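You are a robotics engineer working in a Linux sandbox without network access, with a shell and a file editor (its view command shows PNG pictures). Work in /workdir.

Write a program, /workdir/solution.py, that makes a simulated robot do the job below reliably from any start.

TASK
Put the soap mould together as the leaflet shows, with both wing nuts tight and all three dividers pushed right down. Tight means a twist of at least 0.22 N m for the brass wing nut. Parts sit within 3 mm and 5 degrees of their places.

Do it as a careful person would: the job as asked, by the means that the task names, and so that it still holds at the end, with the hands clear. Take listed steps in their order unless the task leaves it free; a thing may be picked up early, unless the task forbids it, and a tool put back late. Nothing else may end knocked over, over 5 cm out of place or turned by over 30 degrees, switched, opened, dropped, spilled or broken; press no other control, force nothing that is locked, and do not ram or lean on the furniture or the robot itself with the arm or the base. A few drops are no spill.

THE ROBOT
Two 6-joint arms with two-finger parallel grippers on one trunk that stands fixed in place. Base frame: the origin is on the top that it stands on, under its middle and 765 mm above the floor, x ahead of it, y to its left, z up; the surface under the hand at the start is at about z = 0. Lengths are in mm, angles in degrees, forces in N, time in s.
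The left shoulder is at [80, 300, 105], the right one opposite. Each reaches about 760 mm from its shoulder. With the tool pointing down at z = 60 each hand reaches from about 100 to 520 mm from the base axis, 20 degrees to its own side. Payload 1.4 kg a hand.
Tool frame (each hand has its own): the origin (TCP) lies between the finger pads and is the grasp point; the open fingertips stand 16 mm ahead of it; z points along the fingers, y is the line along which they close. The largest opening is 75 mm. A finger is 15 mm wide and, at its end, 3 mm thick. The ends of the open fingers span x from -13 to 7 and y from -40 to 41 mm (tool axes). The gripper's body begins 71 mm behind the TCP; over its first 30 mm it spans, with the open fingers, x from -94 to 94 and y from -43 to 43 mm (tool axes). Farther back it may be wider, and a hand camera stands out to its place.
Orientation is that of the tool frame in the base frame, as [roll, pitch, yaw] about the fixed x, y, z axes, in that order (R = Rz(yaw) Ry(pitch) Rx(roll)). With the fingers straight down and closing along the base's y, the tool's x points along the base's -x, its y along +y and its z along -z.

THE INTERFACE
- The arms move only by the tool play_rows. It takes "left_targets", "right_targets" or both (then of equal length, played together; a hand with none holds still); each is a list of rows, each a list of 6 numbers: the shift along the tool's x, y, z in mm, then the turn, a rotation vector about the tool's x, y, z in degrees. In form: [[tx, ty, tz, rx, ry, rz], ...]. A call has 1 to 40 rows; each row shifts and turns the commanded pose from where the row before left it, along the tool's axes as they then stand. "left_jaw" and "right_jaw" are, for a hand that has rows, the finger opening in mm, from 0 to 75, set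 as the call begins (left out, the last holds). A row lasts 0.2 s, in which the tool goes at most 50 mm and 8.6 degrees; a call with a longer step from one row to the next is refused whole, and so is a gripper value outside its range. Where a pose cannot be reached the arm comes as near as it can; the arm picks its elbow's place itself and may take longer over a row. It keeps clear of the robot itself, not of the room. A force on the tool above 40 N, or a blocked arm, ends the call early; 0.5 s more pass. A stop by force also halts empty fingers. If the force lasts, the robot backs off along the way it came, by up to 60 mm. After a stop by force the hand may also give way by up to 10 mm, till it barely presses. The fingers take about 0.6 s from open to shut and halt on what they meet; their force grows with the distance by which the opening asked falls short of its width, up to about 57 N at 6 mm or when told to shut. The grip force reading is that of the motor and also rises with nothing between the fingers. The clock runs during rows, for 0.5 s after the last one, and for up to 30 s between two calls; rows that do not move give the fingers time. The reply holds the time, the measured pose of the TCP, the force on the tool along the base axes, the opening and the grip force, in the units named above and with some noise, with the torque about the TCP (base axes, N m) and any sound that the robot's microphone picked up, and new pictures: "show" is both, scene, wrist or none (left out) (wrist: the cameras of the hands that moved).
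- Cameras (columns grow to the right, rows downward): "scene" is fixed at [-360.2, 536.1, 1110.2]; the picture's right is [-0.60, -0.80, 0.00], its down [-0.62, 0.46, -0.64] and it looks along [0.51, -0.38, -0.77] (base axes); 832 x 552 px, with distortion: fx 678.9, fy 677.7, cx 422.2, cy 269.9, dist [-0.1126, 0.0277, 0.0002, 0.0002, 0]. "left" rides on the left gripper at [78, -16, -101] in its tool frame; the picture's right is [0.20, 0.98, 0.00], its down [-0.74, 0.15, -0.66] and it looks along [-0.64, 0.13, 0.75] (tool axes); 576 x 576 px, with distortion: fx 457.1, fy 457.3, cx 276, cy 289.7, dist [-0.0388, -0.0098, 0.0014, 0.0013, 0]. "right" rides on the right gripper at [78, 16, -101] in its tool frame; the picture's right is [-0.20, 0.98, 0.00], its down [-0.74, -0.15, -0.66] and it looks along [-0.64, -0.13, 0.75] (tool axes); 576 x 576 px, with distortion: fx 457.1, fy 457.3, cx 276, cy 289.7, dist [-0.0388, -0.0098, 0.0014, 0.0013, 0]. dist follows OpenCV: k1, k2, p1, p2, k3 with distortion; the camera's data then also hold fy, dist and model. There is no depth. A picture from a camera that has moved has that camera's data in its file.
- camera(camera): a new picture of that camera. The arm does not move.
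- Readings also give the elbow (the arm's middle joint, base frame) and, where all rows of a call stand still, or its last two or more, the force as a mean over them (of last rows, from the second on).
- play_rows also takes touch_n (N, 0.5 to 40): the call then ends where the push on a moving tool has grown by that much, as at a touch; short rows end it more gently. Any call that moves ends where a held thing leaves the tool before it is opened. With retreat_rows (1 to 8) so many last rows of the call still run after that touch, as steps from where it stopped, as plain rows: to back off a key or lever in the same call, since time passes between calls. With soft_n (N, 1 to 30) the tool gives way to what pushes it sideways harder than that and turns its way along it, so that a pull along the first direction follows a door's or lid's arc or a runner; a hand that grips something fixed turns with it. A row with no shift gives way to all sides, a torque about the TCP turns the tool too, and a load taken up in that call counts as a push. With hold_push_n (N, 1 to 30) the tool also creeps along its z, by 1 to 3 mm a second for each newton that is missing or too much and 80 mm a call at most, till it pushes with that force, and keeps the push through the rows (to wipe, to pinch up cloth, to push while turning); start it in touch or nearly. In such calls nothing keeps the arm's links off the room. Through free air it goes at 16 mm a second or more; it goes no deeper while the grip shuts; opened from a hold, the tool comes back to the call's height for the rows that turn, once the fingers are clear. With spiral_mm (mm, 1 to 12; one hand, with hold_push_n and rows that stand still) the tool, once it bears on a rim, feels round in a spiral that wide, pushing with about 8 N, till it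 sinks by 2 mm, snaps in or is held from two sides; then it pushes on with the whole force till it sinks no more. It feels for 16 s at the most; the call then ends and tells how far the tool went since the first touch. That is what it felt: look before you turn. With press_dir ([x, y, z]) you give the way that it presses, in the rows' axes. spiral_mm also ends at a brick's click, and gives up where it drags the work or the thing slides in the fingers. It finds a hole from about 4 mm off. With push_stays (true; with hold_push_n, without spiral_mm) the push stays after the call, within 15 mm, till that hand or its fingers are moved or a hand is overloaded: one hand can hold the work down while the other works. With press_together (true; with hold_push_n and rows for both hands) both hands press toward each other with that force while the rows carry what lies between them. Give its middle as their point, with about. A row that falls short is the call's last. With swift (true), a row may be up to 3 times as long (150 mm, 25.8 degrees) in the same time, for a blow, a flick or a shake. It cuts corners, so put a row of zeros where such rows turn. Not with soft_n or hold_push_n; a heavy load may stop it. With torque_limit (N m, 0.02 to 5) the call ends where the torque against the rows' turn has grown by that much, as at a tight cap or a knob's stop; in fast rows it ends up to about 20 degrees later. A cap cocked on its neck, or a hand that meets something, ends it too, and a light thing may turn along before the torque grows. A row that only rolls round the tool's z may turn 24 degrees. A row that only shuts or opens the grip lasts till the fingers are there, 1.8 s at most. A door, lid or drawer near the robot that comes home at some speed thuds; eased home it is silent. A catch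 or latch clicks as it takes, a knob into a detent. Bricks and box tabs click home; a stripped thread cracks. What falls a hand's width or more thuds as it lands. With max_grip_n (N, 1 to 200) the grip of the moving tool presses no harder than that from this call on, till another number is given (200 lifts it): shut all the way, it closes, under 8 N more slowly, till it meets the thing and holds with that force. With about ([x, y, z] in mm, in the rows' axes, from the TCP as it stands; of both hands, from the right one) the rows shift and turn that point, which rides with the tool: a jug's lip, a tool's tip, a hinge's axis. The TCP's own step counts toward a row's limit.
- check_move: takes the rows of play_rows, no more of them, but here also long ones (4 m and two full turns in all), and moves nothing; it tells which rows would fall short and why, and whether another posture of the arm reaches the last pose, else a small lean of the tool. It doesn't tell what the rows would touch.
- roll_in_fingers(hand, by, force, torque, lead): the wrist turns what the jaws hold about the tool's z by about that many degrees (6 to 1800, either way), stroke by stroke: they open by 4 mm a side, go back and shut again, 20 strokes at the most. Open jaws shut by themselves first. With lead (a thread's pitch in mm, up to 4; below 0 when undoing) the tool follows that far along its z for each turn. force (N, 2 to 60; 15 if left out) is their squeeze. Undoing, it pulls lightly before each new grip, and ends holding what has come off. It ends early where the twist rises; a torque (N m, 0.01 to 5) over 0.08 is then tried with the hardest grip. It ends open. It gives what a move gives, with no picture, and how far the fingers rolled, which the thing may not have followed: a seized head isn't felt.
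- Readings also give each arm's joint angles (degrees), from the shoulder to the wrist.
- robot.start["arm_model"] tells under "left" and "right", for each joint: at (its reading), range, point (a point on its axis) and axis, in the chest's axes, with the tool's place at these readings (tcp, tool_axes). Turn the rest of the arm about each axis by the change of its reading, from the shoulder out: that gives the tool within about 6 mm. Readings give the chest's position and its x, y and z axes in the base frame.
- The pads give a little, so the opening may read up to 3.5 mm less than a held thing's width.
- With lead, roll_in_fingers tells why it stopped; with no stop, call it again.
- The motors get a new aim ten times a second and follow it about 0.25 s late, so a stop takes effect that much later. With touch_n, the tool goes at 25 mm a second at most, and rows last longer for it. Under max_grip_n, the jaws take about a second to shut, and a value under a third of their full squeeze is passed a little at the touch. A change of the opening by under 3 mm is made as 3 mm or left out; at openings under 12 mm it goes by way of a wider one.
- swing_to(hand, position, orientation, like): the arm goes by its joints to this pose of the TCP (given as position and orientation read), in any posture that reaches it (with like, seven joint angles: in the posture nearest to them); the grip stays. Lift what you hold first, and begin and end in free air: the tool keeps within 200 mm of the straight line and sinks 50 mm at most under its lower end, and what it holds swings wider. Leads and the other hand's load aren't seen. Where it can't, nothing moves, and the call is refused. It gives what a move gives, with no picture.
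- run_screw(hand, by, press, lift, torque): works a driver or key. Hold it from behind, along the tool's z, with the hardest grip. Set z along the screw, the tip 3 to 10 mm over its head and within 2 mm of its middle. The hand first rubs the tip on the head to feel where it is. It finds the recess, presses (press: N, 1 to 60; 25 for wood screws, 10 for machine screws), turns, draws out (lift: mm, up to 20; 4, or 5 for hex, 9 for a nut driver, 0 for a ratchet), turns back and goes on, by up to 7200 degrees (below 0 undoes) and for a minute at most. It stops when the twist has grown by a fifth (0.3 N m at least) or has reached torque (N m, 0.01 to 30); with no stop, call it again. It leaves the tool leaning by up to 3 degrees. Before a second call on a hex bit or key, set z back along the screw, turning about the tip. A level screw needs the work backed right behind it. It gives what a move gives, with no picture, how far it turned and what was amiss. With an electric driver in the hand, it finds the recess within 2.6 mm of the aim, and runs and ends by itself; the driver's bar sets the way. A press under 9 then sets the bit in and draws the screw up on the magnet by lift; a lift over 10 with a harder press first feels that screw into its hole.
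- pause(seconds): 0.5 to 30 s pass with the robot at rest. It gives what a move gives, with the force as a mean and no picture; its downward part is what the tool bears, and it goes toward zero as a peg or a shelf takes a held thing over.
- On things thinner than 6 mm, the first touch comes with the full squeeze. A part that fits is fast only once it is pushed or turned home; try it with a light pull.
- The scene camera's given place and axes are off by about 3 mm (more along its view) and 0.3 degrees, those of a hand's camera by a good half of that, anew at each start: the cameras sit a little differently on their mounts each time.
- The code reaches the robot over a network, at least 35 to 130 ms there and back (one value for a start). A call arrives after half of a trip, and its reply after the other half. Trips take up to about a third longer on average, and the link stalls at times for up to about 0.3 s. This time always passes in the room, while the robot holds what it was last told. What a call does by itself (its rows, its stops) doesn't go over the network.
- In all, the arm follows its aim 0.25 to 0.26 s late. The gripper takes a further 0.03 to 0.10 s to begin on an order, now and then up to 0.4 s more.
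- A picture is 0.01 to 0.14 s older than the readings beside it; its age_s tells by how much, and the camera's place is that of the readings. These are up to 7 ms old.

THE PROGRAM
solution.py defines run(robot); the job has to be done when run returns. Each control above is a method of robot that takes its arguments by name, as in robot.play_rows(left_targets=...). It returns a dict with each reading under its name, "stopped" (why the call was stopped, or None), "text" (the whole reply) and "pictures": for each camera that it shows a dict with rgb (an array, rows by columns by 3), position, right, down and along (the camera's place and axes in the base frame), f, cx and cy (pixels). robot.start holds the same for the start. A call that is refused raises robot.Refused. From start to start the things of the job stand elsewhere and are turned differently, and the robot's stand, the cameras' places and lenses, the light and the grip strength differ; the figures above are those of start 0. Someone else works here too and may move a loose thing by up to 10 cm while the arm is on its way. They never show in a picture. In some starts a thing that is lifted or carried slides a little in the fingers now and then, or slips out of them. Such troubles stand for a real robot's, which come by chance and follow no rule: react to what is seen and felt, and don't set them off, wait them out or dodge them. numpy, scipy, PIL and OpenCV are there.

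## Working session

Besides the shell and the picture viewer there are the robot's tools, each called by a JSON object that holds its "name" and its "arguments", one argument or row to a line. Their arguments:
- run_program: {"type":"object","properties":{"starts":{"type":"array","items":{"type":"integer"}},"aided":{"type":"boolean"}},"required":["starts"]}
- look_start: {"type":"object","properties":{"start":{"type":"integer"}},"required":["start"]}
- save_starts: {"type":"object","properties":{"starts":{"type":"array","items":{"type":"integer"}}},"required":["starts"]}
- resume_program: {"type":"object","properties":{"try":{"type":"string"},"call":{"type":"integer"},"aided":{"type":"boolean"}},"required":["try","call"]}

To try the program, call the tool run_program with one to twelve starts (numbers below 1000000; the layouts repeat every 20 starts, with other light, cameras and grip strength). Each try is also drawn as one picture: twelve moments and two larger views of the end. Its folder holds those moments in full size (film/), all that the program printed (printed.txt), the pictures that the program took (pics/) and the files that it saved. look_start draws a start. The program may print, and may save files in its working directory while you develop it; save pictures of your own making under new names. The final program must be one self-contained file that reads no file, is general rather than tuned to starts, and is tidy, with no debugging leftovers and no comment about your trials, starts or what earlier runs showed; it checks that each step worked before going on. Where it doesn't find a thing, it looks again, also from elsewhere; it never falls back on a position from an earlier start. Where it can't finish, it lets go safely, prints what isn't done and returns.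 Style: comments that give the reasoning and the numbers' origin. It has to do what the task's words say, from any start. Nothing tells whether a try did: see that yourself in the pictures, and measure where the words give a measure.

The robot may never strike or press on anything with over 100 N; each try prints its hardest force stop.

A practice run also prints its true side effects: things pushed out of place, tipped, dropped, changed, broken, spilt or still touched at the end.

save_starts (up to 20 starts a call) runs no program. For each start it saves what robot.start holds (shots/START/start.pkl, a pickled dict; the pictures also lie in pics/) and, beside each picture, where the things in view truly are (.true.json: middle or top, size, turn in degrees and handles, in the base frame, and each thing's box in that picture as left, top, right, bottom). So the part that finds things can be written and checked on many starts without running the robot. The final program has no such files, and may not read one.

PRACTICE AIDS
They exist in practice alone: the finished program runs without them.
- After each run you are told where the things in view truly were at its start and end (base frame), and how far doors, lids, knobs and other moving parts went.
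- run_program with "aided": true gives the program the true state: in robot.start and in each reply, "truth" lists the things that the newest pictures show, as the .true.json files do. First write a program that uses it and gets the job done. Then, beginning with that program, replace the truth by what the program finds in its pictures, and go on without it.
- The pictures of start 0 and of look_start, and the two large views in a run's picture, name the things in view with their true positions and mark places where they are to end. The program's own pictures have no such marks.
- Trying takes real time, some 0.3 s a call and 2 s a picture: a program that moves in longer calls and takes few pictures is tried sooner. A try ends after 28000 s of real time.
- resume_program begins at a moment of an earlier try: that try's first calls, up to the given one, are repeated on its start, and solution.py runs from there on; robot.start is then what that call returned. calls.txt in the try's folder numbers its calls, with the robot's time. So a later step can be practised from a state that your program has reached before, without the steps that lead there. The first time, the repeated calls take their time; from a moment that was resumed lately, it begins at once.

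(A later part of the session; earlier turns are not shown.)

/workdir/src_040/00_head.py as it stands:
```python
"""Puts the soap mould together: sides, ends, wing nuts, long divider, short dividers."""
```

```bash
cd /workdir && cat src/00_head.py && cat src/80_job.py
```

```text
"""Puts the soap mould together in the leaflet's order: sides, ends, wing nuts, long divider, short dividers.

The fits are far tighter than the arms' readings are true. So the program keeps a model of
both arms and of every thing (World) and corrects it by the edges in each picture. Each carry
is planned from that model (Plan), and each step is checked by a picture, by the fingers'
opening or by the wrist's torque. After any Trouble, the Job looks again and plans afresh.
"""


# ----------------------------------------------------------------------------
# The job
# ----------------------------------------------------------------------------

class Descent:
    """Lowers a held part onto a seat, a pose on the base.

    Friction leaves the soft joints a few millimetres off their aim, by much the same
    each time that they go the same way; so the aim is offset by what the readings show.
    """

    def __init__(self, arm, seat):
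        self.arm, self.part, self.seat = arm, arm.load, seat
        self.offset = np.zeros(6)
        self.nudge = np.zeros(6)        # where it wants to be, from the target: the way in may lie a little off

    def target(self):
        return self.arm.world.base.pose() @ self.seat

    def tool(self, height, offset=(0,) * 6):
        return self.target() @ shift(z=height) @ to_pose(offset) @ inverse(self.part.relative())

    def error(self):
        return to_vector(inverse(self.target()) @ self.part.pose())

    def height(self):
        return self.error()[2]

    def move(self, height, step=3.0):
        self.arm.move(self.arm.steps(self.tool(height, self.offset + self.nudge), step))
        dev("   move", height, self.error(), self.arm.limb.force, self.offset)  # dev

    def learn(self, gain):
        """Offsets the aim by a share of the present error; more than 4 mm or 1 degree isn't friction."""
        limit = np.array([4, 4, 0, 1, 1, 1])
        self.offset = np.clip(self.offset - gain * (self.error() - self.nudge), -limit, limit)

    def near(self, height):
        """Comes down to just over a height, in steps from which it learns."""
        for above, gain in ((7.0, 0.8), (3.5, 0.6), (0.5, 0.5)):
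            if self.height() > height + above + 2.5:
                self.move(height + above, 5 if above > 5 else 2)
                self.learn(gain)

    def try_elsewhere(self, tipped):
        """After landing on a rim. If that tipped the part in the fingers, the way in lies toward the end that sank."""
        x, y = self.arm.random.normal(0, 0.5, 2)
        self.nudge[:2] = np.clip(self.nudge[0] + 0.7 * np.sign(tipped), -1.4, 1.4) + x / 3 if abs(tipped) > 0.8 else x, y
        self.offset /= 2


class Screwing:
    """Screws down a nut that sits on its stud: half a turn by the wing tips, let go, swing back, and so on."""

    TIGHT = 0.34        # N m as read: the 0.22 asked for, and up to 0.1 that is only the joints' friction
    OPEN = 66.0         # the fingers pass the wings by 10 mm

    def __init__(self, arms, world, nut):
        self.world, self.nut = world, nut
        self.arm = min(arms, key=lambda arm: norm(foot(arm.side)[:3, 3] - nut.middle()))
        self.stud = shift(np.copysign(STUD_X, nut.relative()[0, 3]), 0, WALL_TOP)
        self.offset = np.zeros(3)       # what the arm needs on top of a position to come to it
        self.yaws = self.choose_arc()

    def state(self):
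        """The nut's turn, and its height over the lug."""
        T = inverse(self.stud) @ self.nut.relative()
        return yaw_of(T), np.clip(T[2, 3], 0, NUT_BITES)

    def note(self, yaw, height):
        """Puts the nut's model at that turn and height on its stud."""
        self.nut.place(self.world.base, self.stud @ shift(z=height) @ turn(Z, yaw), sigmas(0.4, 0.5, 0.5, 2))

    def tool(self, yaw, height):
        return self.world.base.pose() @ self.stud @ shift(z=height) @ turn(Z, yaw) @ self.grasp

    def reached(self, yaw):
        """The turn (near that one) and the height at which the hand is."""
        T = inverse(self.tool(yaw, 0) @ inverse(self.grasp)) @ self.arm.pose() @ inverse(self.grasp)
        return yaw + yaw_of(T), T[2, 3]

    def room(self, q):
        """For postures: the degrees left to the joints' ends, with 3 mm of room from the robot counted as one."""
        gaps = np.minimum(self.arm.own_gap(q, self.OPEN), self.arm.gap_to_other(q, Arm.PARKED, self.OPEN) - 12)
        return np.minimum(joint_margin(q), np.nan_to_num(gaps) / 3) - 20 * self.arm.shuns(q)

    def choose_arc(self):
        """Picks the hand's lean, and 195 degrees of turn, that leave the joints and the robot's body most room."""
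        arm, yaws, best = self.arm, np.arange(0, 560, 5.0), (-np.inf,)
        for lean in (0, -7, 7, -14, 14, -21, 21):
            # With the wing tips 10 mm ahead of the TCP, the fingertips stay 6 mm or more over the lug.
            self.grasp = shift(z=WING_TIP[1]) @ turn(X, lean) @ turn(Z, 90) @ pinch(-2.5, 10)
            room = self.room(arm.limb.solve(self.tool(yaws, NUT_BITES)))
            room = np.lib.stride_tricks.sliding_window_view(room, 40).min(1)
            first = np.argmax(room)
            best = max(best, (min(room[first], 12) - abs(lean) / 7, self.grasp, yaws[first:first + 40]), key=lambda b: b[0])
        dev("arc", best[0], tilt_of(best[1] @ DOWN), best[2][0])  # dev
        self.grasp = best[1]
        return best[2]

    def arc(self, start, end, height, rate):
        """Aims (as read) that turn the hand about the stud, by at most `rate` degrees a row."""
        yaws = np.linspace(start, end, int(abs(end - start) / rate) + 2)[1:]
        return list(self.arm.as_read(shift(*self.offset) @ self.tool(yaws, height)))

    def look(self):
        """Measures where the mould has got to, for each stroke may shift it, and how the wings stand."""
        arm, nut, base = self.arm, self.nut, self.world.base
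        base.loosen(sigmas(1.5, 0, 0, 0.6))
        shown, share = arm.snap([nut])[nut]
        if base.suspect:
            raise Trouble("the base isn't where it was")
        if shown > World.ENOUGH and share < World.FITS + 0.1:
            yaw, height = self.state()
            poses = base.pose() @ self.stud @ shift(z=height) @ turn(Z, np.arange(0, 180, 12.0))
            found = Hunt(self.world, nut).choose(self.world.view(arm.name, arm.picture), poses, sigmas(0.7, 1.5, 1, 7))
            self.note(yaw_of(inverse(base.pose()) @ nut.pose()) if found else yaw, height)
            nut.suspect &= not (found or nut.fast)
            dev("  wings", found, yaw, self.state())  # dev
            if nut.suspect:
                raise Trouble("the nut isn't on its stud")

    def come_down(self):
        """Lowers the open hand round the nut, at the turn where the arm reaches highest."""
        arm = self.arm
        arm.other.park()
        q = arm.limb.solve(self.tool(self.yaws, LIFT))
        best = np.argmax(self.room(q).clip(max=10) + self.yaws / 200)
        arm.travel(q[best], self.OPEN)
        self.look()
        arm.go(self.tool(self.yaws[best], self.state()[1]), step=6)
        return self.yaws[best]

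    def swing(self, yaw, height):
        """Opens the hand and turns it round the nut; the still rows give the fingers time."""
        self.arm.move([self.arm.aim] * 4 + self.arc(self.here, yaw, height, 15), self.OPEN, swift=True)
        self.here = yaw

    def swing_back(self, look, behind=0.0, below=0.0):
        """Swings back as far as the arc allows: to the wing tips, or that many degrees behind and mm below them."""
        first = self.yaws[0] + 12
        for again in (False, True):
            yaw, height = np.add(self.state(), (behind, -below))
            if not again or abs((yaw - self.here + 90) % 180 - 90) > 6:
                self.swing(first + (yaw - first) % 180, height)
                self.offset[2] += 0.6 * (height - self.reached(self.here)[1])
                if look and not again:
                    self.look()

    def stroke(self, look):
        """Takes the nut by its wing tips and turns it as far as the arc goes. Returns whether it resisted."""
        arm, end = self.arm, self.yaws[0]
        self.swing_back(look)
        arm.set_jaw(0)
        if abs(arm.limb.opening + 1 - 2 * WING_TIP[0]) > 2.5:
            raise Trouble("the fingers miss the nut's wings")
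        # Aiming 2 mm low presses with about 4 N: the thread catches, and the mould stays down.
        # As the turn begins, friction alone lets the torque grow by up to 0.2 N m.
        height = self.state()[1]
        stopped = arm.play(self.arc(self.here, end, height - 2, 8.2) + self.arc(end, end, height - 2, 1) * 2, torque_limit=0.3)
        yaw = self.reached((self.here + end) / 2)[0]
        height -= PITCH * (self.here - yaw) / 360
        dev("  stroke", self.here - yaw, self.reached(yaw)[1], height, arm.limb.opening, arm.limb.force, arm.limb.torque[2])  # dev
        self.note(yaw, height)
        self.here = yaw if stopped else end
        if stopped:
            self.offset = (arm.pose() - self.tool(yaw, height - 1))[:3, 3]      # a stop resets the command
        if height < NUT_BITES - PITCH:
            for part in [self.nut] + self.world.of("side") + self.world.of("end"):
                part.fast = True
        return bool(stopped)

    def tighten(self):
        """Turns the nut on in small steps, reading the twist at rest. Returns whether it got tight within the arc.

        The wing tips would slip from the pads at 0.3 N m. So now the fingers take the boss, with the wings between them.
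        """
        arm, twists, behind = self.arm, [0.0], 80
        self.swing_back(True, behind, 3)
        arm.set_jaw(0)
        height = self.state()[1]
        # Readings scatter by some 0.03 N m, so two in a row have to agree. The twist grows by 0.1 N m in 15 degrees.
        while min(twists[-2:]) < self.TIGHT and self.here > self.yaws[0]:
            self.here = max(self.here - np.clip(75 * (self.TIGHT - twists[-1]), 4, 12), self.yaws[0])
            arm.move(self.arc(self.here, self.here, height - 5, 1) * 4)
            twists.append(arm.limb.torque[2])
            dev("  twist", self.here, twists[-1], arm.limb.opening, arm.limb.force, self.reached(self.here)[1])  # dev
        self.note(self.reached(self.here)[0] - behind, height)
        return min(twists[-2:]) >= self.TIGHT

    def run(self):
        """Screws the nut down and tightens it; a last picture has to show it down on the lug."""
        entry = self.here = self.come_down()
        # 12 half turns bring it down, and the thread may take two more to catch. The arc may run out once in tightening.
        tight = any(self.stroke(look=number % 2 == 1) and (self.tighten() or self.tighten()) for number in range(22))
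        self.swing(entry, 2)
        self.arm.go(self.tool(entry, LIFT), step=8)
        self.look()
        dev("tight", tight / 50, self.state(), to_vector(self.world.base.pose()))  # dev
        if not tight or self.state()[1] > 4:
            raise Trouble("the nut doesn't screw down")
        self.nut.home = True


class Job:
    """Finds the things, and fills the mould's seats one after the other."""

    # Where the boards, the base and the leaflet are looked for first: x, y, and the usual turn.
    AREAS = {"right board": ((200, 440), (-380, -80), 0), "left board": ((200, 480), (180, 480), 0),
             "base": ((200, 380), (-100, 220), 90), "leaflet": ((470, 680), (-120, 240), 90)}
    PATIENCE = 3600.0       # seconds; the job takes about 1000

    def __init__(self, robot):
        self.robot, self.world = robot, World(robot.start)
        self.left, self.right = self.arms = [Arm(robot, self.world, name) for name in ("left", "right")]
        self.left.other, self.right.other = self.right, self.left
        self.misses = collections.Counter()     # failed grips on each part since it was last moved
        self.jams = collections.Counter()       # how often each part wouldn't go in
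        self.presses = collections.Counter()    # how often the fingertips have pressed each divider

    def find(self, view, body):
        """Looks for a large thing all over its area of the overview."""
        xs, ys, yaw = self.AREAS[body.kind]
        x, y = grid(np.arange(*xs, 7.0), np.arange(*ys, 7.0))
        hunt = Hunt(self.world, body)
        poses = hunt.guess(view, turn(Z, yaw + np.arange(-20, 21, 4.0)), np.c_[x, y, 0 * x], 12, 5)
        body.suspect = not hunt.choose(view, poses, sigmas(6, 0.3, 0.05, 2.5))
        for b in hunt.group:
            b.known = True
        dev("find", body.kind, to_vector(body.pose()), body.suspect)  # dev

    def park(self):
        """Parks both arms; one that is hemmed in by the other goes second."""
        for arm in self.arms + self.arms[:1]:
            with contextlib.suppress(NoWay):
                arm.park()

    def overview(self):
        return self.robot.camera(camera="scene")["pictures"]["scene"]

    def survey(self):
        """Finds the large things. Seeing them from several postures also tells where the arms truly are."""
        world, pictures = self.world, self.robot.start["pictures"]
        view = world.view("scene", pictures["scene"])
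        large = (world.right_board, world.left_board, world.base, world.leaflet)
        for body in large:
            self.find(view, body)
        world.see(view)
        for arm in self.arms:
            world.see(world.view(arm.name, pictures[arm.name]))
        self.park()
        # With the arms out of the way, what they hid shows better.
        view = world.view("scene", self.overview())
        for body in large:
            if body.suspect:
                self.find(view, body)
        for arm in self.arms:
            arm.snap()
        world.see(view)
        for arm, board in ((self.left, world.left_board), (self.right, world.right_board)):
            arm.look_at(world.base.middle(), [world.base], 300)
            arm.look_at(board.middle(), [board], 260)
        # The nuts lie loose; the search for them begins at the free end of their board.
        for nut in world.of("nut"):
            nut.place(None, world.right_board.pose() @ shift(-100, 30, BOARD_TOP), np.zeros(6))

    def visit(self, body, place, unlike=(), placed=True):
        """Looks closely at a place with the nearer free hand; if the body is `placed` there, so that it shows well.

        Returns that arm and the verdicts, or two None.
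        """
        distance = np.clip(140 + body.shape.radius, 170, 280) if body.known or body.kind == "nut" else 270
        for arm in sorted(self.arms, key=lambda arm: -arm.side * place[1]):
            verdict = None if arm.load else arm.look_at(place, [body] * placed, distance, unlike)
            if verdict is not None:
                return arm, verdict
        return None, None

    def confirm(self, body, unlike=()):
        """Whether a close look, or else a second one from another side, bears out where a thing is thought to be."""
        for _ in range(2):
< truncated lines 291-529 >
...er", descent.error(), "in hand", to_vector(part.relative()))  # dev
        return descent, arm.other if verdict else arm

    def insert(self, arm, seat):
        """Lowers the load into a seat. Where it lands on a rim instead, it is lifted a little and aimed anew."""
        part, world = arm.load, self.world
        descent, eye = self.hover(arm, seat)
        checkpoint(self, "hover", arm=arm, seat=seat)  # dev
        # A divider is only set into its push fit: it would slide in the fingers if they pressed it home.
        lowest, down, snug = (7, 12.5, SNUG) if part.kind in DIVIDERS else (-6, 2.5, 0)
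        gates, pecks = list(GATES[part.kind]), 0
        while True:
            gate = gates.pop(0) if gates else 0
            if gate:
                descent.near(gate)
            # 8 mm beyond a rim, the soft arm presses with under 25 N.
            goal = max(gate - 8 if gate else descent.height() - 14, lowest)
            descent.move(goal)
            felt = descent.error()
            # A rim under one end tips the part with next to no force, which only a picture shows.
            if gate or goal == lowest or felt[2] > goal + 3:
                world.base.loosen(sigmas(0.5, 0, 0, 0.2))
                self.gauge(arm, eye, 1)
            height, tipped = proud(part, descent.error()), descent.error()[4] - felt[4]
            dev("  down?", descent.error(), height, tipped)  # dev
            if height < down or goal + 3 < height < snug:
                break
            if height > goal + 5:
                pecks += 1
                if pecks > 8:
                    # Every second time, it is put down and looked at afresh.
                    self.jams[part] += 1
                    part.known = self.jams[part] % 2 == 1
                    raise Trouble(f"the {part.kind} doesn't go in")
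                gates.insert(0, max(gate, felt[2], 4))
                descent.try_elsewhere(tipped * (part.kind != "nut"))
                descent.move(gates[0] + 10)
        dev("seated", part.kind, descent.error(), pecks)  # dev
        self.leave_seated(descent, eye)

    def leave_seated(self, descent, eye):
        """Lets go of a part that has been lowered into its seat, and checks that it stays there."""
        arm, part, world = descent.arm, descent.part, self.world
        self.release(arm, world.base)
        if part.kind in DIVIDERS:
            # One that fits loosely drops the rest of the way.
            part.place(world.base, shift(z=-descent.height() / 2) @ part.relative(), sigmas(1, 4, 1.5, 0.7))
        share = max(hand.snap([part])[part][1] for hand in dict.fromkeys((arm, eye)))
        dev("left", part.kind, descent.error(), share)  # dev
        part.suspect = False
        if not ((share > World.FITS or self.confirm(part)) and self.note_seat(part)):
            part.known = False
            raise Trouble(f"the {part.kind} doesn't sit right")

    def settle(self, part):
        """Brings a divider that stands in its seat right home."""
        if part.kind == "short" and not self.presses[part]:
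            # It mostly drops home by itself, and pressing could only swivel it.
            self.measure(part)
            if part.home or part.seat is None:
                return
        if abs(yaw_of(inverse(seat_of(part)) @ part.relative())) > SQUARE:
            self.square_up(part)
        else:
            self.press_home(part)

    def square_up(self, part):
        """Turns a swivelled divider square where it stands; if it were lifted, the other dividers might come along."""
        seat = seat_of(part)
        hold = Plan(self.arms, self.world, part, seat[None]).in_place()
        self.grasp(part, hold)
        descent = Descent(hold.arm, seat)
        for _ in range(2):
            descent.move(descent.height() - 1, 1)
            descent.learn(0.8)
        dev("squared", descent.error())  # dev
        self.leave_seated(descent, descent.arm)

    def press_home(self, part):
        """Presses a divider down with the shut fingertips: the long one on its higher half, a short one on its middle."""
        length, top = part.shape.corners[:, [0, 2]].max(0) * (part.kind == "long", 1)
        spot = lambda: part.pose() @ shift(length * np.clip(40 * part.pose()[2, 0], -0.55, 0.55), 0, top)
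        costs = [awkwardness(arm, arm.terrain(), shift(z=3) @ spot()[None], PRESSERS, 0, [shift(z=LIFT) @ spot()[None]])[0]
                 for arm in self.arms]
        side, number = np.unravel_index(np.argmin(costs), np.shape(costs))
        arm, hand = self.arms[side], PRESSERS.poses[number]
        self.presses[part] += 1
        if np.isfinite(np.min(costs)):
            dev("press", part.kind, arm.name, np.min(costs), to_vector(part.relative()))  # dev
            arm.travel(arm.limb.solve(shift(z=LIFT) @ spot() @ hand), 60)
            if self.gainsays(arm, part):
                return self.search(part)
            arm.set_jaw(0)
            arm.go(shift(z=4) @ spot() @ hand, 1.5, step=6)
            arm.bear_down()
            arm.go(shift(z=LIFT) @ spot() @ hand, step=8)
        self.measure(part)

    def measure(self, part):
        """Looks how far down a divider is, and how square."""
        part.loosen(sigmas(0.5, 1.5 + 3 * (not part.home), *((1.5, 0.3) if part.kind == "long" else (0.5, 2.5))))
        if not (self.confirm(part) and self.note_seat(part)):
            self.search(part)
        dev("measured", part.kind, part.seat, part.home, to_vector(part.relative()))  # dev

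    def release(self, arm, support):
        """Eases off, so that the soft arm won't spring forward, then opens and rises. The part now rests on the support."""
        part = arm.load
        arm.play(arm.steps(shift(z=-1) @ arm.pose(), 3))
        part.place(support, inverse(support.pose()) @ part.pose() if support else part.pose(), sigmas(1.5, 1.5, 1.5, 1))
        arm.load = None
        arm.set_jaw(min(arm.limb.opening + 1 + LEAVE_GAP, 75))
        arm.go(shift(z=LIFT) @ arm.pose(), step=8)

    def set_down(self, arm, place):
        """Lowers the load onto a resting place, 4 mm at a time till it sinks no more, and lets go."""
        part = arm.load
        floor = apply(place, part.shape.corners)[:, 2].min()
        tool = lambda height: shift(z=height) @ place @ inverse(part.relative())
        height = lambda: apply(part.pose(), part.shape.corners)[:, 2].min() - floor
        arm.require(arm.limb.solve(tool(0)))
        arm.travel(arm.limb.solve(tool(LIFT - 10)))
        if part.known:
            self.check_load(arm)
        arm.go(tool(6), step=6)
        for _ in range(6):
            before = height()
            arm.play(arm.steps(tool(before - 4), 2))
            dev("lower", height(), arm.limb.force)  # dev
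            if height() > before - 1.5 or height() < -1:
                break
        self.release(arm, None)
        if part.kind == "nut":
            part.known = False      # it rocks as it comes to rest, so it is looked for anew
        elif part.known:
            arm.snap([part])
        dev("  set down", to_vector(inverse(place) @ part.pose()), tilt_of(part.pose()))  # dev

    def let_go(self, arm):
        """Puts the load down however it is held, at a near spot where it gets lowest; it may tip over there."""
        part = arm.load
        points = np.vstack([hand_points(arm.side, arm.limb.opening + TAKE_GAP), arm.load_points(250)])
        x, y = handy_spots(self.world, 20.0)
        spot, yaw = grid(range(len(x)), (0, -30, 30, -60, 60, 90))
        tools = shift(x[spot], y[spot]) @ turn(Z, yaw) @ shift(*-arm.pose()[:2, 3]) @ arm.pose()
        points = apply(tools, points)
        terrain = arm.terrain()
        drop, roomy = ((points[..., 2] - terrain.under(points, margin)).min(1) for margin in (3, 30))
        q = arm.limb.solve(shift(z=-drop) @ tools)
        merit = drop + roomy - 0.05 * norm(tools[:, :2, 3] - arm.pose()[:2, 3], axis=1)
        possible = (joint_margin(q) > 8) & (arm.own_gap(q) > 25) & (arm.link_gap(q, terrain) > 10) & ~arm.shuns(q)
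        best = np.argmax(np.where(possible, merit, -np.inf))
        part.known = False
        self.set_down(arm, shift(z=-drop[best]) @ tools[best] @ part.relative())

    def push(self, plan):
        """Pushes a loose part to a better spot with the fingertips. Returns whether there was a way to."""
        part = plan.part
        arm, first, way = plan.push(self.left.random)
        if arm:
            dev("push", part.kind, arm.name, to_vector(first), way)  # dev
            arm.set_jaw(PUSHERS.width)
            arm.require(arm.limb.solve(first))
            arm.travel(arm.limb.solve(shift(z=LIFT) @ first))
            arm.snap()
            part.known, self.misses[part] = False, 0
            arm.go(first, 2, step=5)
            # In stretches of some 25 mm, so that the height is put right between them.
            count = int(norm(way) / 30) + 1
            for pose in between(first, shift(*way) @ first, np.arange(1, count + 1) / count):
                arm.go(pose, step=5)
                part.place(None, shift(*(0.7 * way / count)) @ part.pose(), np.zeros(6))
            arm.go(shift(z=LIFT) @ arm.pose(), step=8)
        return arm is not None

    def choose(self, kind, number):
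        """Picks the part for a seat, and the first carry. One that lies on the base is in the way, and goes first."""
        world, options = self.world, []
        parts = [part for part in world.of(kind) if part.seat is None]
        base = inverse(world.base.pose())
        on_base = [part for part in parts
                   if (np.abs(apply(base @ part.pose(), part.shape.points)[:, :2]) < (140, 85)).all(1).any()]
        moves = [(part, number, 0) for part in on_base or parts]
        if (kind, number) == ("short", 1):
            # A short divider can't be stood on the table, but it can wait for another grasp in the near seat.
            near = [part for part in world.of(kind) if part.seat == 0]
            moves += [(part, 1, Plan.HOP) for part in near]
            moves += [(part, 0, Plan.HOP) for part in on_base or parts if not near]
        for part, seat, extra in moves:
            plan = Plan(self.arms, world, part, seats_of(kind)[seat])
            carry = plan.from_rest()
            options.append((carry.cost + extra, plan, carry))
        return min(options, key=lambda option: option[0])[1:]

    def fit(self, kind, number):
        """Makes one move toward filling a seat: a carry, or the screwing or pressing down of what stands there."""
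        world = self.world
        part = next((part for part in world.of(kind) if part.seat == number), None)
        if part and kind == "nut":
            return Screwing(self.arms, world, part).run()
        if part:
            return self.settle(part)
        arm = next((arm for arm in self.arms if arm.load), None)
        if arm and arm.load.kind != kind:
            self.let_go(arm)
            return
        if arm:
            plan = Plan(self.arms, world, arm.load, seats_of(kind)[number])
        else:
            plan, carry = self.choose(kind, number)
            hopeless = carry.cost > Plan.PUSH or self.misses[plan.part] > 3
            if hopeless and plan.part.parent is None and self.push(plan):
                return
            if not np.isfinite(carry.cost):
                plan.part.suspect = True
                raise Trouble(f"no way to bring the {kind} to its place")
            arm = carry.hold.arm
            dev("carry", kind, arm.name, carry.cost, carry.seat is not None, to_vector(carry.hold.grasp), to_vector(carry.place))  # dev
            self.take(plan.part, carry.hold)
        carry = plan.from_hand(arm)
        dev("held", carry.cost, carry.seat is not None, carry.heir is not None, to_vector(carry.hold.grasp), to_vector(carry.place))  # dev
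        if not np.isfinite(carry.cost):
            self.let_go(arm)
        elif carry.heir:
            self.pass_over(carry)
        elif carry.seat is None:
            self.set_down(arm, carry.place)
        else:
            self.insert(arm, carry.seat)

    def open_steps(self):
        """The leaflet's steps that are still to do. The far short divider goes first, for it may need the near seat."""
        steps = [("side", 0), ("side", 1), ("end", 0), ("end", 1), ("nut", 0), ("nut", 1), ("long", 0), ("short", 1), ("short", 0)]
        return [(kind, number) for kind, number in steps
                if not any(part.seat == number and part.home for part in self.world.of(kind))]

    def recover(self):
        """After trouble: the hands let go of all but their loads and rise clear; a load that sits badly is put down."""
        for arm in self.arms:
            if not arm.load and arm.jaw < 1:
                arm.set_jaw(min(arm.limb.opening + 10, 75))
            arm.rise_clear()
            if arm.load and not arm.load.known:
                self.let_go(arm)

    def assemble(self):
        """Works through the steps. After any trouble it looks again and plans afresh from what it finds."""
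        tries, stuck = collections.Counter(), False
        while self.open_steps():
            step = self.open_steps()[0]
            # What was in an arm's way a while ago needn't be any longer.
            if tries[step] % 5 == 0:
                for arm in self.arms:
                    arm.refused = arm.refused[:0]
            tries[step] += 1
            if tries[step] > 25 or self.left.limb.time > self.PATIENCE:
                raise Trouble(f"the {step[0]} can't be fitted")
            try:
                if stuck:
                    self.recover()
                stuck = False
                self.review()
                if step in self.open_steps()[:1]:
                    self.fit(*step)
                # The short dividers ride on the long one, so if they are still down at the end, all three are.
                for part in [] if self.open_steps() else self.world.of("short"):
                    self.measure(part)
            except Trouble as trouble:
                dev("TROUBLE", trouble)  # dev
                stuck = True
            checkpoint(self, step[0] + "_stuck" * stuck)  # dev

    def finish(self):
        """Leaves the hands empty and clear, and says what isn't done."""
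        with contextlib.suppress(Trouble):
            self.recover()
        for arm in self.arms:
            with contextlib.suppress(Trouble):
                if arm.load:
                    self.let_go(arm)
        with contextlib.suppress(Trouble):
            self.park()
        undone = ", ".join(f"{kind} {number + 1}" for kind, number in self.open_steps())
        print(f"Not done: {undone}." if undone else "The mould is together.")

    def run(self):
        try:
            self.survey()
            checkpoint(self, "survey")  # dev
            self.assemble()
        except (Trouble, self.robot.Refused) as trouble:
            print(f"Giving up: {trouble}.")
        self.finish()


def run(robot):
    Job(robot).run()
```

```bash
cd /workdir && cat src/70_grasps.py
```

```text
# ----------------------------------------------------------------------------
# Choosing how to take a part and where to put it
# ----------------------------------------------------------------------------

class Grasps:
    """Ways to hold one kind of part across one width: tool poses in the part's frame, with their costs.

    slack widens the check on the width, and press is how much farther the hand is aimed before it shuts.
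    With `spare`, they leave the part's upper edge free for the other hand.
    """

    def __init__(self, width, poses, costs, kind=None, slack=0, press=0, spare=False):
        self.width, self.poses, self.costs = width, poses, costs
        self.slack, self.press, self.spare = slack, press, spare
        if kind:
            # Only the pads may touch the part.
            points = np.vstack([hand_points(1, width + 6), CAMERA_POINTS[-1]])
            room = np.where(points[:, 2] > -40, 1.5, 8.0)
            fits = np.array([(SHAPES[kind].depth(apply(T, points)) < -room).all() for T in poses])
            self.poses, self.costs = poses[fits], costs[fits]


def pinch(x, z):
    """From a point between the pads (tool axes) to the tool, when it points down."""
    return DOWN @ shift(-x, 0, -z)


def face_grasps(kind, thickness, height, offsets, depths):
    """By a plate's two faces, from its upper edge; the hand may lean in the plate's plane to gain reach.

    The deeper the grip, the farther the plate can slide in it without falling.
    """
    x, depth, flip, lean = grid(offsets, depths, (0, 180), np.arange(-40, 41, 5.0))
    poses = shift(x, 0, height - depth) @ turn(Z, flip) @ turn(Y, lean) @ pinch(-2, 9)
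    return Grasps(thickness, poses, (lean / 20) ** 2 + np.abs(x) / 15 + (max(depths) - depth) / 5, kind)


def spare_grasps(kind, thickness, height, offsets):
    """By a plate's two faces, from its lower edge or from an end."""
    reach = SHAPES[kind].corners[:, 0].max() - 14
    spots = np.array([(x, 14, 180) for x in offsets] + [(s * reach, 0.4 * height, 90 * s) for s in (-1, 1)])
    i, flip, lean = grid(range(len(spots)), (0, 180), np.arange(-40, 41, 20.0))
    x, z, way = spots[i].T
    poses = shift(x, 0, z) @ turn(Y, way) @ turn(Z, flip) @ turn(Y, lean) @ pinch(-2, 9)
    return Grasps(thickness, poses, 1 + (lean / 30) ** 2 + np.abs(x) / 15, kind, spare=True)


def edge_grasps(kind, thickness, height, offsets, depths):
    """A plate that has fallen flat, by its upper and lower edge; depths are those of the fingertips."""
    x, depth, face, flip, lean = grid(offsets, depths, (-90, 90), (0, 180), np.arange(-30, 31, 15.0))
    hands = turn(Z, flip) @ turn(Y, lean) @ pinch(0, FINGER_TIP)
    tips = apply(hands, FINGER_POINTS)[..., 2].min(1)
    poses = shift(x, 0, height / 2) @ turn(X, face) @ shift(z=thickness / 2 - depth - tips) @ hands
    costs = 2 + (lean / 20) ** 2 + np.abs(x) / 25 + (max(depths) - depth) / 2
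    # A divider is so thin that the fingertips have to rest on what it lies on; 3 mm give about 6 N.
    return Grasps(height, poses, costs, kind, press=3 * (thickness < 6))


def lug_grasps():
    """An end by the sides of its lug: then the hand can lean across the plate."""
    y, ahead, flip, lean = grid((-20, -28), (9, 3), (90, 270), np.r_[-120:-59:15, -45:46:5, 60:121:15])
    poses = shift(0, y, 49) @ turn(Z, flip) @ turn(Y, lean) @ pinch(-2, ahead)
    return Grasps(29.5, poses, 0.4 + ahead / 5 + np.minimum((lean / 20) ** 2, 5) + (y < -25) * 0.5, "end")


def wing_grasps():
    """A nut by its wing tips, from any side. Lying, they are only 5 mm up, so the pads' very ends must do."""
    pads = np.array([(-1, 7, 0), (-1, 12.4, 1), (3, 13.6, 3), (-4.5, 13.3, 3)])
    leans = np.r_[10:31:10, 40:77:4, 80:180:10]
    i, flip, lean = grid(range(len(pads)), (90, 270), np.r_[0, 180, leans, -leans])
    poses = shift(z=WING_TIP[1]) @ turn(X, lean) @ turn(Z, flip) @ pinch(pads[i, 0], pads[i, 1])
    return Grasps(2 * WING_TIP[0], poses, pads[i, 2] + np.minimum(np.abs(lean) / 40, 1), "nut")


def boss_grasps(from_below):
    """A nut by the round of its boss, with the fingers on either side of the wings' plane."""
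    depth, flip, lean = grid((5.5, 3.5), (0, 180), np.arange(-36, 37, 12.0))
    middle = shift(z=5.5) @ turn(Y, 180 * from_below)
    poses = middle @ shift(z=5.5 - depth) @ turn(Z, flip) @ turn(Y, lean) @ pinch(-1, 12)
    return Grasps(17.6, poses, 0.5 + (lean / 30) ** 2 + (depth < 5) * 0.5, "nut", spare=from_below)


def bore_grasps():
    """A lying nut by the rim of its bore, if a wing tip can't be got at. Any deeper, a finger would jam between the wings."""
    tilt, flip, lean = grid((-NUT_LYING, -103, -90, 90, 103, NUT_LYING), (0, 180), np.arange(-30, 31, 10.0))
    rim = shift(0, -6.5 * np.sign(tilt), 5.5) @ turn(X, tilt)
    return Grasps(12.0, rim @ turn(Z, flip) @ turn(Y, lean) @ pinch(-1, 14),
                  9 + (lean / 15) ** 2 + (np.abs(tilt) - 90) / 10, slack=2)


def pushing_hands():
    """The nearly shut hand as a pusher, in all turns, with its lowest point at height 0."""
    yaw, lean, roll = grid(np.arange(0, 360, 45.0), (10, 28, 42), np.arange(0, 360, 45.0))
    hands = turn(Z, yaw) @ turn(Y, lean) @ turn(Z, roll) @ pinch(0, FINGER_TIP)
    return Grasps(10.0, shift(z=-apply(hands, hand_points(1, 10))[..., 2].min(1)) @ hands, 0 * yaw)


def pressing_hands():
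    """The shut fingertips across a plate's upper edge, so that they can't slide off it."""
    yaw, lean, sway = grid((50, 90, 130, 230, 270, 310), np.arange(-30, 31, 10.0), np.arange(-30, 31, 10.0))
    return Grasps(0.0, turn(Y, sway) @ turn(X, lean / 2) @ turn(Z, yaw) @ pinch(0, FINGER_TIP), 0 * yaw)


PUSHERS, PRESSERS = pushing_hands(), pressing_hands()
GRASPS = {
    "side": [face_grasps("side", 12, 60, (0, -20, 20), (14, 22, 30)), spare_grasps("side", 12, 60, (0, -40, 40)),
             edge_grasps("side", 12, 60, np.arange(-75, 76, 25), (9.5, 6))],
    "end": [face_grasps("end", 12, 56, (-28, 28, -36, 36), (12, 20)), lug_grasps(), spare_grasps("end", 12, 56, (-28, 28)),
            edge_grasps("end", 12, 56, (-28, 28, -35, 35), (12, 9, 6, 4))],
    "long": [face_grasps("long", 4, 68, (0, -12, 12), (12, 22, 32)), spare_grasps("long", 4, 68, (0, -40, 40)),
             edge_grasps("long", 4, 68, (0, -16, 16, -48, 48), [3.2])],
    "short": [face_grasps("short", 4, 68, (-17, 17, -23, 23), (2, 6, 10, 15)), spare_grasps("short", 4, 68, (-20, 20)),
              edge_grasps("short", 4, 68, (0, -14, 14, -26, 26), [3.2])],
    "nut": [wing_grasps(), boss_grasps(False), boss_grasps(True), bore_grasps()],
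}
LIFT = 40.0                             # the open fingers then clear the part's top by 15 mm
# How high above its seat a part can first meet something, and how much higher it is brought in.
ENTRY = {"side": 4.0, "end": 56.0, "long": 56.0, "short": 68.0, "nut": STUD_TOP - WALL_TOP - NUT_BITES}
HOVER = 12.0
# The heights at which it has to find a way in: groove, half-lap and stud, ribs, between the sides, half-lap.
GATES = {"side": [4.0], "end": [28.0], "long": [55.0], "short": [56.0, 34.0], "nut": [ENTRY["nut"]]}
DIVIDERS = ("long", "short")
SNUG = 24.0                             # they are a push fit, which begins to hold somewhere below that height
SQUARE = 3.5                            # the task's 5 degrees, less what a picture may be off
# Within these a part is in its seat: mm aside, mm too high, degrees of lean, degrees of swivel.
SEATED = {"side": (3, 3, 5, SQUARE), "end": (3, 3, 5, SQUARE), "nut": (3, 3, 12, 180),
          "long": (3, SNUG, 20, SQUARE), "short": (6, SNUG, 40, 20)}
TAKE_GAP, LEAVE_GAP = 18.0, 9.0         # by how much the fingers are wider than the part


def awkwardness(arm, terrain, places, grasps, gap, moves):
    """For each place of a part and each grasp: a cost, infinite where the hand can't be there.

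    moves are further poses of the part for each place, which the arm must reach too.
    """
    costs = np.full((len(places), len(grasps.poses)), np.inf)
    opening = min(grasps.width + gap, 75)
    hand = hand_points(arm.side, opening)
    # The cheap tests come first: the lean, the surface that the part is on, the joints' ranges.
    rims = hand[ConvexHull(hand).vertices]
    up = places[:, None, None, 2] @ grasps.poses
    lowest = (up[..., 0, :3] @ rims.T).min(-1) + up[..., 0, 3]
    i, j = np.nonzero((up[..., 0, 2] < -np.cos(60 * RAD)) & (lowest > 0.3))
    margin = np.full(len(i), np.inf)
    for poses in moves + [places]:
        q = arm.limb.solve(poses[i] @ grasps.poses[j])
        margin = np.minimum(margin, joint_margin(q))
        # The estimate of the arm may yet change by a degree or two.
        i, j, q, margin = (a[(margin > 2.5) & ~arm.shuns(q)] for a in (i, j, q, margin))
    with arm.holding(None):
        for k in range(0, len(i), 1500):
            some = slice(k, k + 1500)
            tools = places[i[some]] @ grasps.poses[j[some]]
            points = apply(tools.astype(np.float32), hand.astype(np.float32))
            gaps = np.minimum.reduce([arm.own_gap(q[some], opening), arm.link_gap(q[some], terrain) + 8,
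                                      arm.gap_to_other(q[some], Arm.PARKED, opening) - 17])
            cost = (1.5 * terrain.hits(points, 4, 1.5) + 0.7 * terrain.hits(points, 8, 3) + (tilt_of(tools @ DOWN) / 35) ** 2
                    + (9 - margin[some]).clip(0) ** 2 / 12 + ((35 - gaps).clip(0) / 9) ** 2)
            costs[i[some], j[some]] = np.where(terrain.hits(points, 2, 0.3) | (gaps < 10), np.inf, cost)
    return costs


def run_ins(arm, terrain, part, tools, opening):
    """How the open hand gets to these poses on a resting part: straight down, and last along the faces that it will pinch.

    Returns the way back along those faces, and for how far it is to be followed; -1 if there is no way in.
    """
    ways, lengths = unit(UP - tools[:, 2:3, 1] * tools[:, :3, 1]), np.linspace(0, LIFT, 9)
    poses = shift(*(ways.T[..., None] * lengths)) @ tools[:, None]
    points = apply(poses, hand_points(arm.side, opening))
    barred = terrain.hits(points, 2, 0.3) | (joint_margin(arm.limb.solve(poses)) < 1)
    good = ~np.logical_or.accumulate(barred & (lengths > 0), 1) & ~Terrain([part]).hits(points, 3, -5.0)
    return ways, np.where(good, lengths, -1).max(1)


def inland(world, points):
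    """How far points lie within what is surely table: the stretch between the boards and the arms' feet."""
    corners = np.vstack([apply(b.pose(), b.shape.corners) for b in (world.left_board, world.right_board)] + FOOT_PLATES)
    edges = ConvexHull(corners[:, :2]).equations
    return -(points[..., :2] @ edges[:, :2].T + edges[:, 2]).max(-1)


def cramped(points):
    """By how much points are nearer than 200 mm to an arm's foot, where the arm has to fold up too tightly."""
    return np.max([200 - norm(points[..., :2] - foot(side)[:2, 3], axis=-1) for side in (-1, 1)], 0).clip(0)


def handy_spots(world, spacing):
    """x and y of spots on the table in easy reach."""
    spots = np.transpose(grid(np.arange(130, 420, spacing), np.arange(-400, 401, spacing)))
    return spots[(cramped(spots) == 0) & (inland(world, spots) > 10)].T


def resting_places(world, terrain, part):
    """Free spots to put a part down between two grasps.

    Returns its poses, what each costs, and the number of the pose in which it ends up.
    """
    shape, nut = part.shape, part.kind == "nut"
    if part.kind not in ("nut", "end", "side"):
        return np.zeros((0, 4, 4)), np.zeros(0), np.zeros(0, int)      # dividers are too thin to stand
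    x, y = handy_spots(world, 10.0)
    spots = np.c_[x, y, 0 * x]
    spots[:, 2] = terrain.under(spots)
    ring = circle(0, 0, 0, 28, 16)
    level = np.abs(terrain.under(spots[:, None] + ring) - spots[:, 2:]).max(1) < 1
    room = sum(terrain.under(spots, margin) < spots[:, 2] + 21 for margin in (30, 45, 60, 80, 100))
    usable = level & (spots[:, 2] < BOARD_TOP + 2) & (room > 1)
    # Roomy ones, spread out, and best where both arms reach.
    merit = np.where(usable, room - np.abs(y) / 100 - np.abs(x - 200) / 150, -np.inf)
    chosen = []
    while len(chosen) < (14 if nut else 7) and np.isfinite(merit.max()):
        chosen.append(np.argmax(merit))
        merit[norm(spots - spots[chosen[-1]], axis=1) < 60] = -np.inf
    # A nut let go leaning rights itself from up to 42 degrees, for its weight sits low in the boss.
    leans = np.array([0, -20, 20, -29, 29] if nut else [0], float)
    spot, yaw, lean = grid(np.array(chosen, int), np.arange(0, 360 if part.kind == "end" else 180, 20.0), leans)
    turns = turn(Z, yaw) @ turn(X, lean)
    poses = shift(*spots[spot].T) @ shift(z=-apply(turns, shape.corners)[..., 2].min(1)) @ turns
    blocked = terrain.hits(apply(poses, shape.points[::4]), 12, -1.0)
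    return poses, np.where(blocked, np.inf, (lean / 15) ** 2), np.arange(len(poses)) // len(leans) * len(leans)


class Hold:
    """One arm with one grasp."""

    def __init__(self, arm, grasps, number):
        self.arm, self.grasp = arm, grasps.poses[number]
        self.width, self.slack, self.press = grasps.width, grasps.slack, grasps.press
        self.opening = min(self.width + TAKE_GAP, 75)


class Carry:
    """One carry: to a seat, to a resting place, or to a pose in the air where the other hand (`heir`) takes over."""

    def __init__(self, cost, hold=None, place=None, seat=None, heir=None):
        self.cost, self.hold, self.place, self.seat, self.heir = cost, hold, place, seat, heir


@functools.lru_cache(maxsize=None)
def hand_model(side, opening):
    """A hand's shape, its outline's points, and the room that each of them needs from the other hand."""
    points = hand_points(side, opening)
    return Shape(hand_pieces(opening) + camera_pieces(side), step=50), points, np.interp(points[:, 2], (-70, 0), (16, 7.5))


class Meeting:
    """A part is passed from hand to hand in the air. The hands come and go along their own fingers."""

    AWAY = 85.0     # from that far, either hand is clear of the other and of the part

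    def __init__(self, part, giver, heir):
        self.part, self.holds = part, (giver, heir)

    def tightness(self, limit):
        """By how much the hands lack ample room (mm), at the worst point of their ways; infinite if over the limit."""
        giver, heir = self.holds
        across = inverse(giver.grasp) @ heir.grasp
        models = hand_model(giver.arm.side, round(min(giver.width + LEAVE_GAP, 75))), hand_model(heir.arm.side, round(heir.opening))
        shut = hand_model(giver.arm.side, round(giver.width)), hand_model(heir.arm.side, round(heir.width))
        backs = shift(z=np.linspace(0, -self.AWAY, 6))
        lack = 0.0
        # A few points of the shut hands settle most cases.
        for pair, poses, stride in ((shut, across, 9), (shut, across, 1), ((shut[0], models[1]), across @ backs, 1),
                                    ((models[0], shut[1]), inverse(backs) @ across, 1)):
            for (shape, _, _), (_, points, room), T in zip(pair, pair[::-1], (poses, inverse(poses))):
                lack = max(lack, (shape.depth(apply(T, points[::stride])) + room[::stride]).max())
                if lack > limit:
                    return np.inf
        apart_enough = all(gap_between(hand_balls(giver.arm.side, a, giver.opening),
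                                       hand_balls(heir.arm.side, across @ b, heir.opening)) > 22 - 2.5 * limit
                           for a, b in (backs[[0, -1]], backs[[-1, 0]]))
        return lack if apart_enough else np.inf

    def place(self, terrain):
        """The pose of the part that leaves both arms most room, and its cost; infinite if there is none."""
        left, right = sorted(self.holds, key=lambda hold: -hold.arm.side)
        # Start from the pose in which the hands point at each other along y.
        y = unit(right.grasp[:3, 2] - left.grasp[:3, 2] + (left.grasp[:3, 3] - right.grasp[:3, 3]) / 200)
        x = unit(np.cross(y, np.eye(3)[np.argmin(np.abs(y))]))
        square = shift()
        square[:3, :3] = x, y, np.cross(x, y)
        ahead, up, yaw, pitch, roll = grid((210, 290), (170, 240), np.arange(-60, 61, 20), np.arange(0, 360, 20), np.arange(-40, 41, 20))
        places = shift(ahead, 0, up) @ turn(Z, yaw) @ turn(X, roll) @ turn(Y, pitch) @ square @ shift(*-self.part.shape.middle)
        postures = [hold.arm.limb.solve(places[:, None] @ hold.grasp @ shift(z=[0, -self.AWAY])) for hold in self.holds]
        margin = np.min([joint_margin(q) - 180 * hold.arm.shuns(q) for q, hold in zip(postures, self.holds)], (0, 2))
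        best = np.argsort(-margin)[:min((margin > 6).sum(), 60)]
        if not len(best):
            return None, np.inf
        places, postures = places[best], [q[best] for q in postures]
        costs, balls = (25 - margin[best]).clip(0) ** 2 / 100 + places[:, 2, 3] / 1000, []
        for hold, q in zip(self.holds, postures):
            with hold.arm.holding(None):
                balls.append(hold.arm.balls(q[:, 0], hold.opening))
                costs[hold.arm.crowding(q[:, 1], terrain, hold.opening, alone=True) > 0] = np.inf
            with hold.arm.holding(apply(inverse(hold.grasp), self.part.shape.points)):
                costs[hold.arm.crowding(q[:, 0], terrain, hold.opening, alone=True) > 0] = np.inf
        (links, hand), (other_links, other_hand) = balls
        for a, b in ((links, other_links), (links, other_hand), (hand, other_links)):
            costs[gap_between(a, b) < 22] = np.inf
        return places[np.argmin(costs)], costs.min()


class Plan:
    """The cheapest ways to bring a part to one of the seats (poses on the base).

    Where no grasp does for both ends of the way, the part is put down in between, or passed to the other hand.
    """

    HOP = 12.0      # one more carry is worse than any but a very awkward grasp
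    PASS = 14.0     # and passing it in the air is more delicate still
    PUSH = 42.0     # a push, and then the usual cost of a way with one stop

    def __init__(self, arms, world, part, seats):
        self.arms, self.world, self.part, self.seats = arms, world, part, seats
        self.options = [(arm, grasps) for arm in arms for grasps in GRASPS[part.kind]]
        self.terrain = arms[0].terrain(without=part)
        self.here, self.goals = shift(z=np.clip(world.sinking(part), 0, 3)) @ part.pose(), world.base.pose() @ seats
        self.places, self.extra, self.ends_up = resting_places(world, self.terrain, part)
        self.onward = None

    def seating(self, arm, grasps):
        """Costs of putting the part on each seat with each grasp."""
        moves = [shift(z=max(ENTRY[self.part.kind] + HOVER, LIFT)) @ self.goals]
        return awkwardness(arm, self.terrain, self.goals, grasps, LEAVE_GAP, moves)

    def stopping(self, arm, grasps, over=0.0):
        """Costs of holding the part at each resting place, or that far over it, with each grasp."""
        return awkwardness(arm, self.terrain, shift(z=over) @ self.places, grasps, TAKE_GAP, [shift(z=LIFT) @ self.places])

    def with_stops(self, seating, stopping):
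        """Costs of leaving the part on each seat, and then at each resting place with all that must follow."""
        return np.vstack([seating, stopping + (self.onward[self.ends_up] + self.extra + self.HOP)[:, None]])

    def look_ahead(self):
        """Works out, for each resting place, what the rest of the way costs from there, with up to three more stops."""
        if self.onward is None:
            stops = [self.stopping(*option) for option in self.options]
            seatings = self.costs = [self.seating(*option) for option in self.options]
            for _ in range(3):
                self.onward = np.min([(stop + grasps.costs + cost.min(0)).min(1)
                                      for stop, cost, (_, grasps) in zip(stops, self.costs, self.options)], 0)
                self.costs = [self.with_stops(*pair) for pair in zip(seatings, stops)]

    def cheapest(self, options, totals):
        """The best carry, given for each arm and set of grasps a table of costs by place and grasp."""
        k = int(np.argmin([t.min() for t in totals]))
        i, number = np.unravel_index(np.argmin(totals[k]), totals[k].shape)
        place = np.concatenate([self.goals, self.places])[i]
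        return Carry(totals[k].min(), Hold(*options[k], number), place, self.seats[i] if i < len(self.seats) else None)

    def passing(self, options, takes, best):
        """A carry to the other hand that does better than `best`, given the costs of the first grasps; else `best`."""
        def ranked(options, costs):
            return sorted(((cost[n], Hold(*option, n)) for option, cost in zip(options, costs)
                           for n in np.flatnonzero(np.isfinite(cost))), key=lambda pair: pair[0])

        rests = [grasps.costs + cost.min(0) for (_, grasps), cost in zip(self.options, self.costs)]
        # From a spare grasp it can nearly always be passed back.
        least = {arm: min(rest.min() for (a, _), rest in zip(self.options, rests) if a is arm) for arm, _ in self.options}
        rests = [np.minimum(rest, grasps.costs + self.PASS + 2 + least[arm.other]) if grasps.spare else rest
                 for (arm, grasps), rest in zip(self.options, rests)]
        pairs = [(a + self.PASS + b, giver, heir) for (a, giver), (b, heir)
                 in itertools.product(ranked(options, takes), ranked(self.options, rests)) if giver.arm is not heir.arm]
        tries = 80
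        for cost, giver, heir in sorted(pairs, key=lambda pair: pair[0]):
            if cost > best.cost - 0.5 or not tries:
                break
            meeting = Meeting(self.part, giver, heir)
            cost += 1.5 * meeting.tightness(2.5)
            if cost < best.cost:
                tries -= 1
                place, extra = meeting.place(self.terrain)
                if cost + extra < best.cost:
                    best = Carry(cost + extra, giver, place, heir=heir)
        return best

    def taking(self, arm, grasps):
        """Costs of picking the part up where it is, with each grasp."""
        above = [shift(z=lift_of(self.world, self.part)) @ self.here[None]]
        costs = awkwardness(arm, self.terrain, self.here[None], grasps, TAKE_GAP, above)[0] + grasps.costs
        some = np.flatnonzero(np.isfinite(costs))
        _, lengths = run_ins(arm, self.terrain, self.part, self.here @ grasps.poses[some], min(grasps.width + TAKE_GAP, 75))
        costs[some[lengths < 0]] = np.inf
        return costs

    def from_rest(self):
        """The next carry of the part from where it is; its cost is infinite if there is none."""
        takes = [self.taking(*option) for option in self.options]
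        carry = self.cheapest(self.options, [take + self.seating(*o) for take, o in zip(takes, self.options)])
        if carry.cost > self.HOP and np.isfinite(np.concatenate(takes)).any():
            self.look_ahead()
            carry = self.cheapest(self.options, [take + cost for take, cost in zip(takes, self.costs)])
            carry = self.passing(self.options, takes, carry)
        return carry

    def in_place(self):
        """A hold on a part that stands in its seat already."""
        carry = self.cheapest(self.options, [awkwardness(arm, self.terrain, self.goals, grasps, TAKE_GAP, [shift(z=LIFT) @ self.goals])
                                             + grasps.costs for arm, grasps in self.options])
        if np.isinf(carry.cost):
            raise NoWay(f"no hand can get at the {self.part.kind}")
        return carry.hold

    def from_hand(self, arm):
        """Where to bring the part, as it now sits in that hand."""
        option = (arm, Grasps(arm.limb.opening + 1, inverse(self.part.relative())[None], np.zeros(1)))
        seating = self.seating(*option)
        if seating.min() <= self.HOP:
            return self.cheapest([option], [seating])
        self.look_ahead()
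        # If the fingertips stand out below the part, it is let go from a little higher.
        stopping = np.minimum(self.stopping(*option, 1), self.stopping(*option, 5) + 3)
        return self.passing([option], [np.zeros(1)], self.cheapest([option], [self.with_stops(seating, stopping)]))

    def push(self, random):
        """A push that brings a loose part to where more grasps reach it: the arm, the tool's first pose and its way.

        The arm is None if there is no such push.
        """
        part, terrain, world = self.part, self.terrain, self.world
        points = apply(part.pose(), np.vstack([part.shape.points, part.shape.skin]))
        heading, length, behind = grid(np.arange(0, 360, 15.0), (25.0, 50.0, 90.0), (14.0, 28.0))
        frames = shift(*part.middle()[:2]) @ turn(Z, heading)
        local, forward = apply(inverse(frames), points), frames[:, :3, 0]
        # The fingertips go along a line through the part's middle, so that it hardly turns.
        begin = np.where(np.abs(local[..., 1]) < 7, local[..., 0], 0).min(1) - behind
        stations = [frames @ shift(begin + share * (length + behind - 4)) for share in (0, 0.33, 0.67, 1)]
        ground = np.max([terrain.under(T[:, :3, 3], 10) for T in stations], 0)
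        stations = [shift(z=ground + np.clip(0.3 * (points[:, 2].max() - ground), 1.5, 4)) @ T for T in stations]
        moves = [shift(*(share * length * forward.T)) for share in (0.33, 0.67, 1)]
        free = points[points[:, 2] > terrain.under(points) - 3]
        blocked = (ground > points[:, 2].min() + 9) | np.any([terrain.hits(apply(T, free), 0, -4.0) for T in moves], 0)
        # It may go neither toward the table's edge, nor so near a foot that no hand could get behind it again.
        here, there = part.middle(), part.middle() + length[:, None] * forward
        blocked |= (inland(world, there) < min(inland(world, here), 0)) | (cramped(there) > max(cramped(here), 80))
        ends = moves[-1] @ self.here
        choice = sum(np.exp(-(awkwardness(arm, terrain, ends, g, TAKE_GAP, []) + g.costs) / 5).sum(1) for arm, g in self.options)
        costs = (length + behind) / 40 + (cramped(there) + (80 - inland(world, there)).clip(0)) / 8 - 2 * np.log(choice + 0.01)
        costs += random.normal(0, 0.5, len(costs))      # keeps a push that did no good from being repeated
        stations, forward, costs = [T[~blocked] for T in stations], forward[~blocked], costs[~blocked]
        # Fingers that point the way they go would wedge if they touched the ground.
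        costs = costs[:, None] + 12 * (forward @ PUSHERS.poses[:, :3, 2].T).clip(0)
        best = (np.inf, None, None, None)
        for arm in self.arms:
            totals = costs + awkwardness(arm, arm.terrain(), stations[0], PUSHERS, 0, [shift(z=LIFT) @ stations[0]])
            totals += sum(awkwardness(arm, terrain, T, PUSHERS, 0, [shift(z=LIFT) @ T]) for T in stations[1:]) / 3
            hand = hand_points(arm.side, PUSHERS.width)
            for i, j in zip(*np.unravel_index(np.argsort(totals, axis=None), totals.shape)):
                if totals[i, j] >= best[0]:
                    break
                first, way = stations[0][i] @ PUSHERS.poses[j], (stations[-1] - stations[0])[i, :3, 3]
                # A thin plate may stand between two stations, so the whole way is checked, every 3 mm or less.
                if not terrain.hits(apply(shift(*np.linspace(0, way, 40).T) @ first, hand), 4, 0.3).any():
                    best = totals[i, j], arm, first, way
        return best[1:]


def lift_of(world, part):
    """How far a part has to rise to be free: out of the mould, or out of a rack (15 mm high)."""
    return ENTRY[part.kind] + HOVER if part.parent is world.base and part.kind != "side" else LIFT


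def seats_of(kind):
    """For each place of that kind of part, the poses on the base in which it sits right."""
    half = turn(Z, np.array([0.0, 180.0]))
    return {"side": [shift(0, s * GROOVE_Y, GROOVE_FLOOR) @ half for s in (-1, 1)],
            "end": [shift(s * NOTCH_X, 0, BASE_TOP) @ turn(Z, np.array([90.0 * s])) for s in (-1, 1)],
            "nut": [shift(s * STUD_X, 0, WALL_TOP + NUT_BITES) @ turn(Z, np.arange(0, 360, 20.0)) for s in (-1, 1)],
            "long": [shift(0, 0, BASE_TOP) @ half],
            "short": [shift(s * SLOT_X, 0, BASE_TOP) @ turn(Z, 90) @ half for s in (-1, 1)]}[kind]


def seat_of(part):
    """Of the right poses for a seated part, the one that it is nearest to."""
    seats = seats_of(part.kind)[part.seat]
    return seats[np.argmin(apart(seats, part.relative())[1])]


def proud(part, error):
    """How far the higher end of a part stands above its seat, given its pose's error as a shift and a turn."""
    return error[2] + abs(error[4]) * RAD * part.shape.corners[:, 0].max()
```

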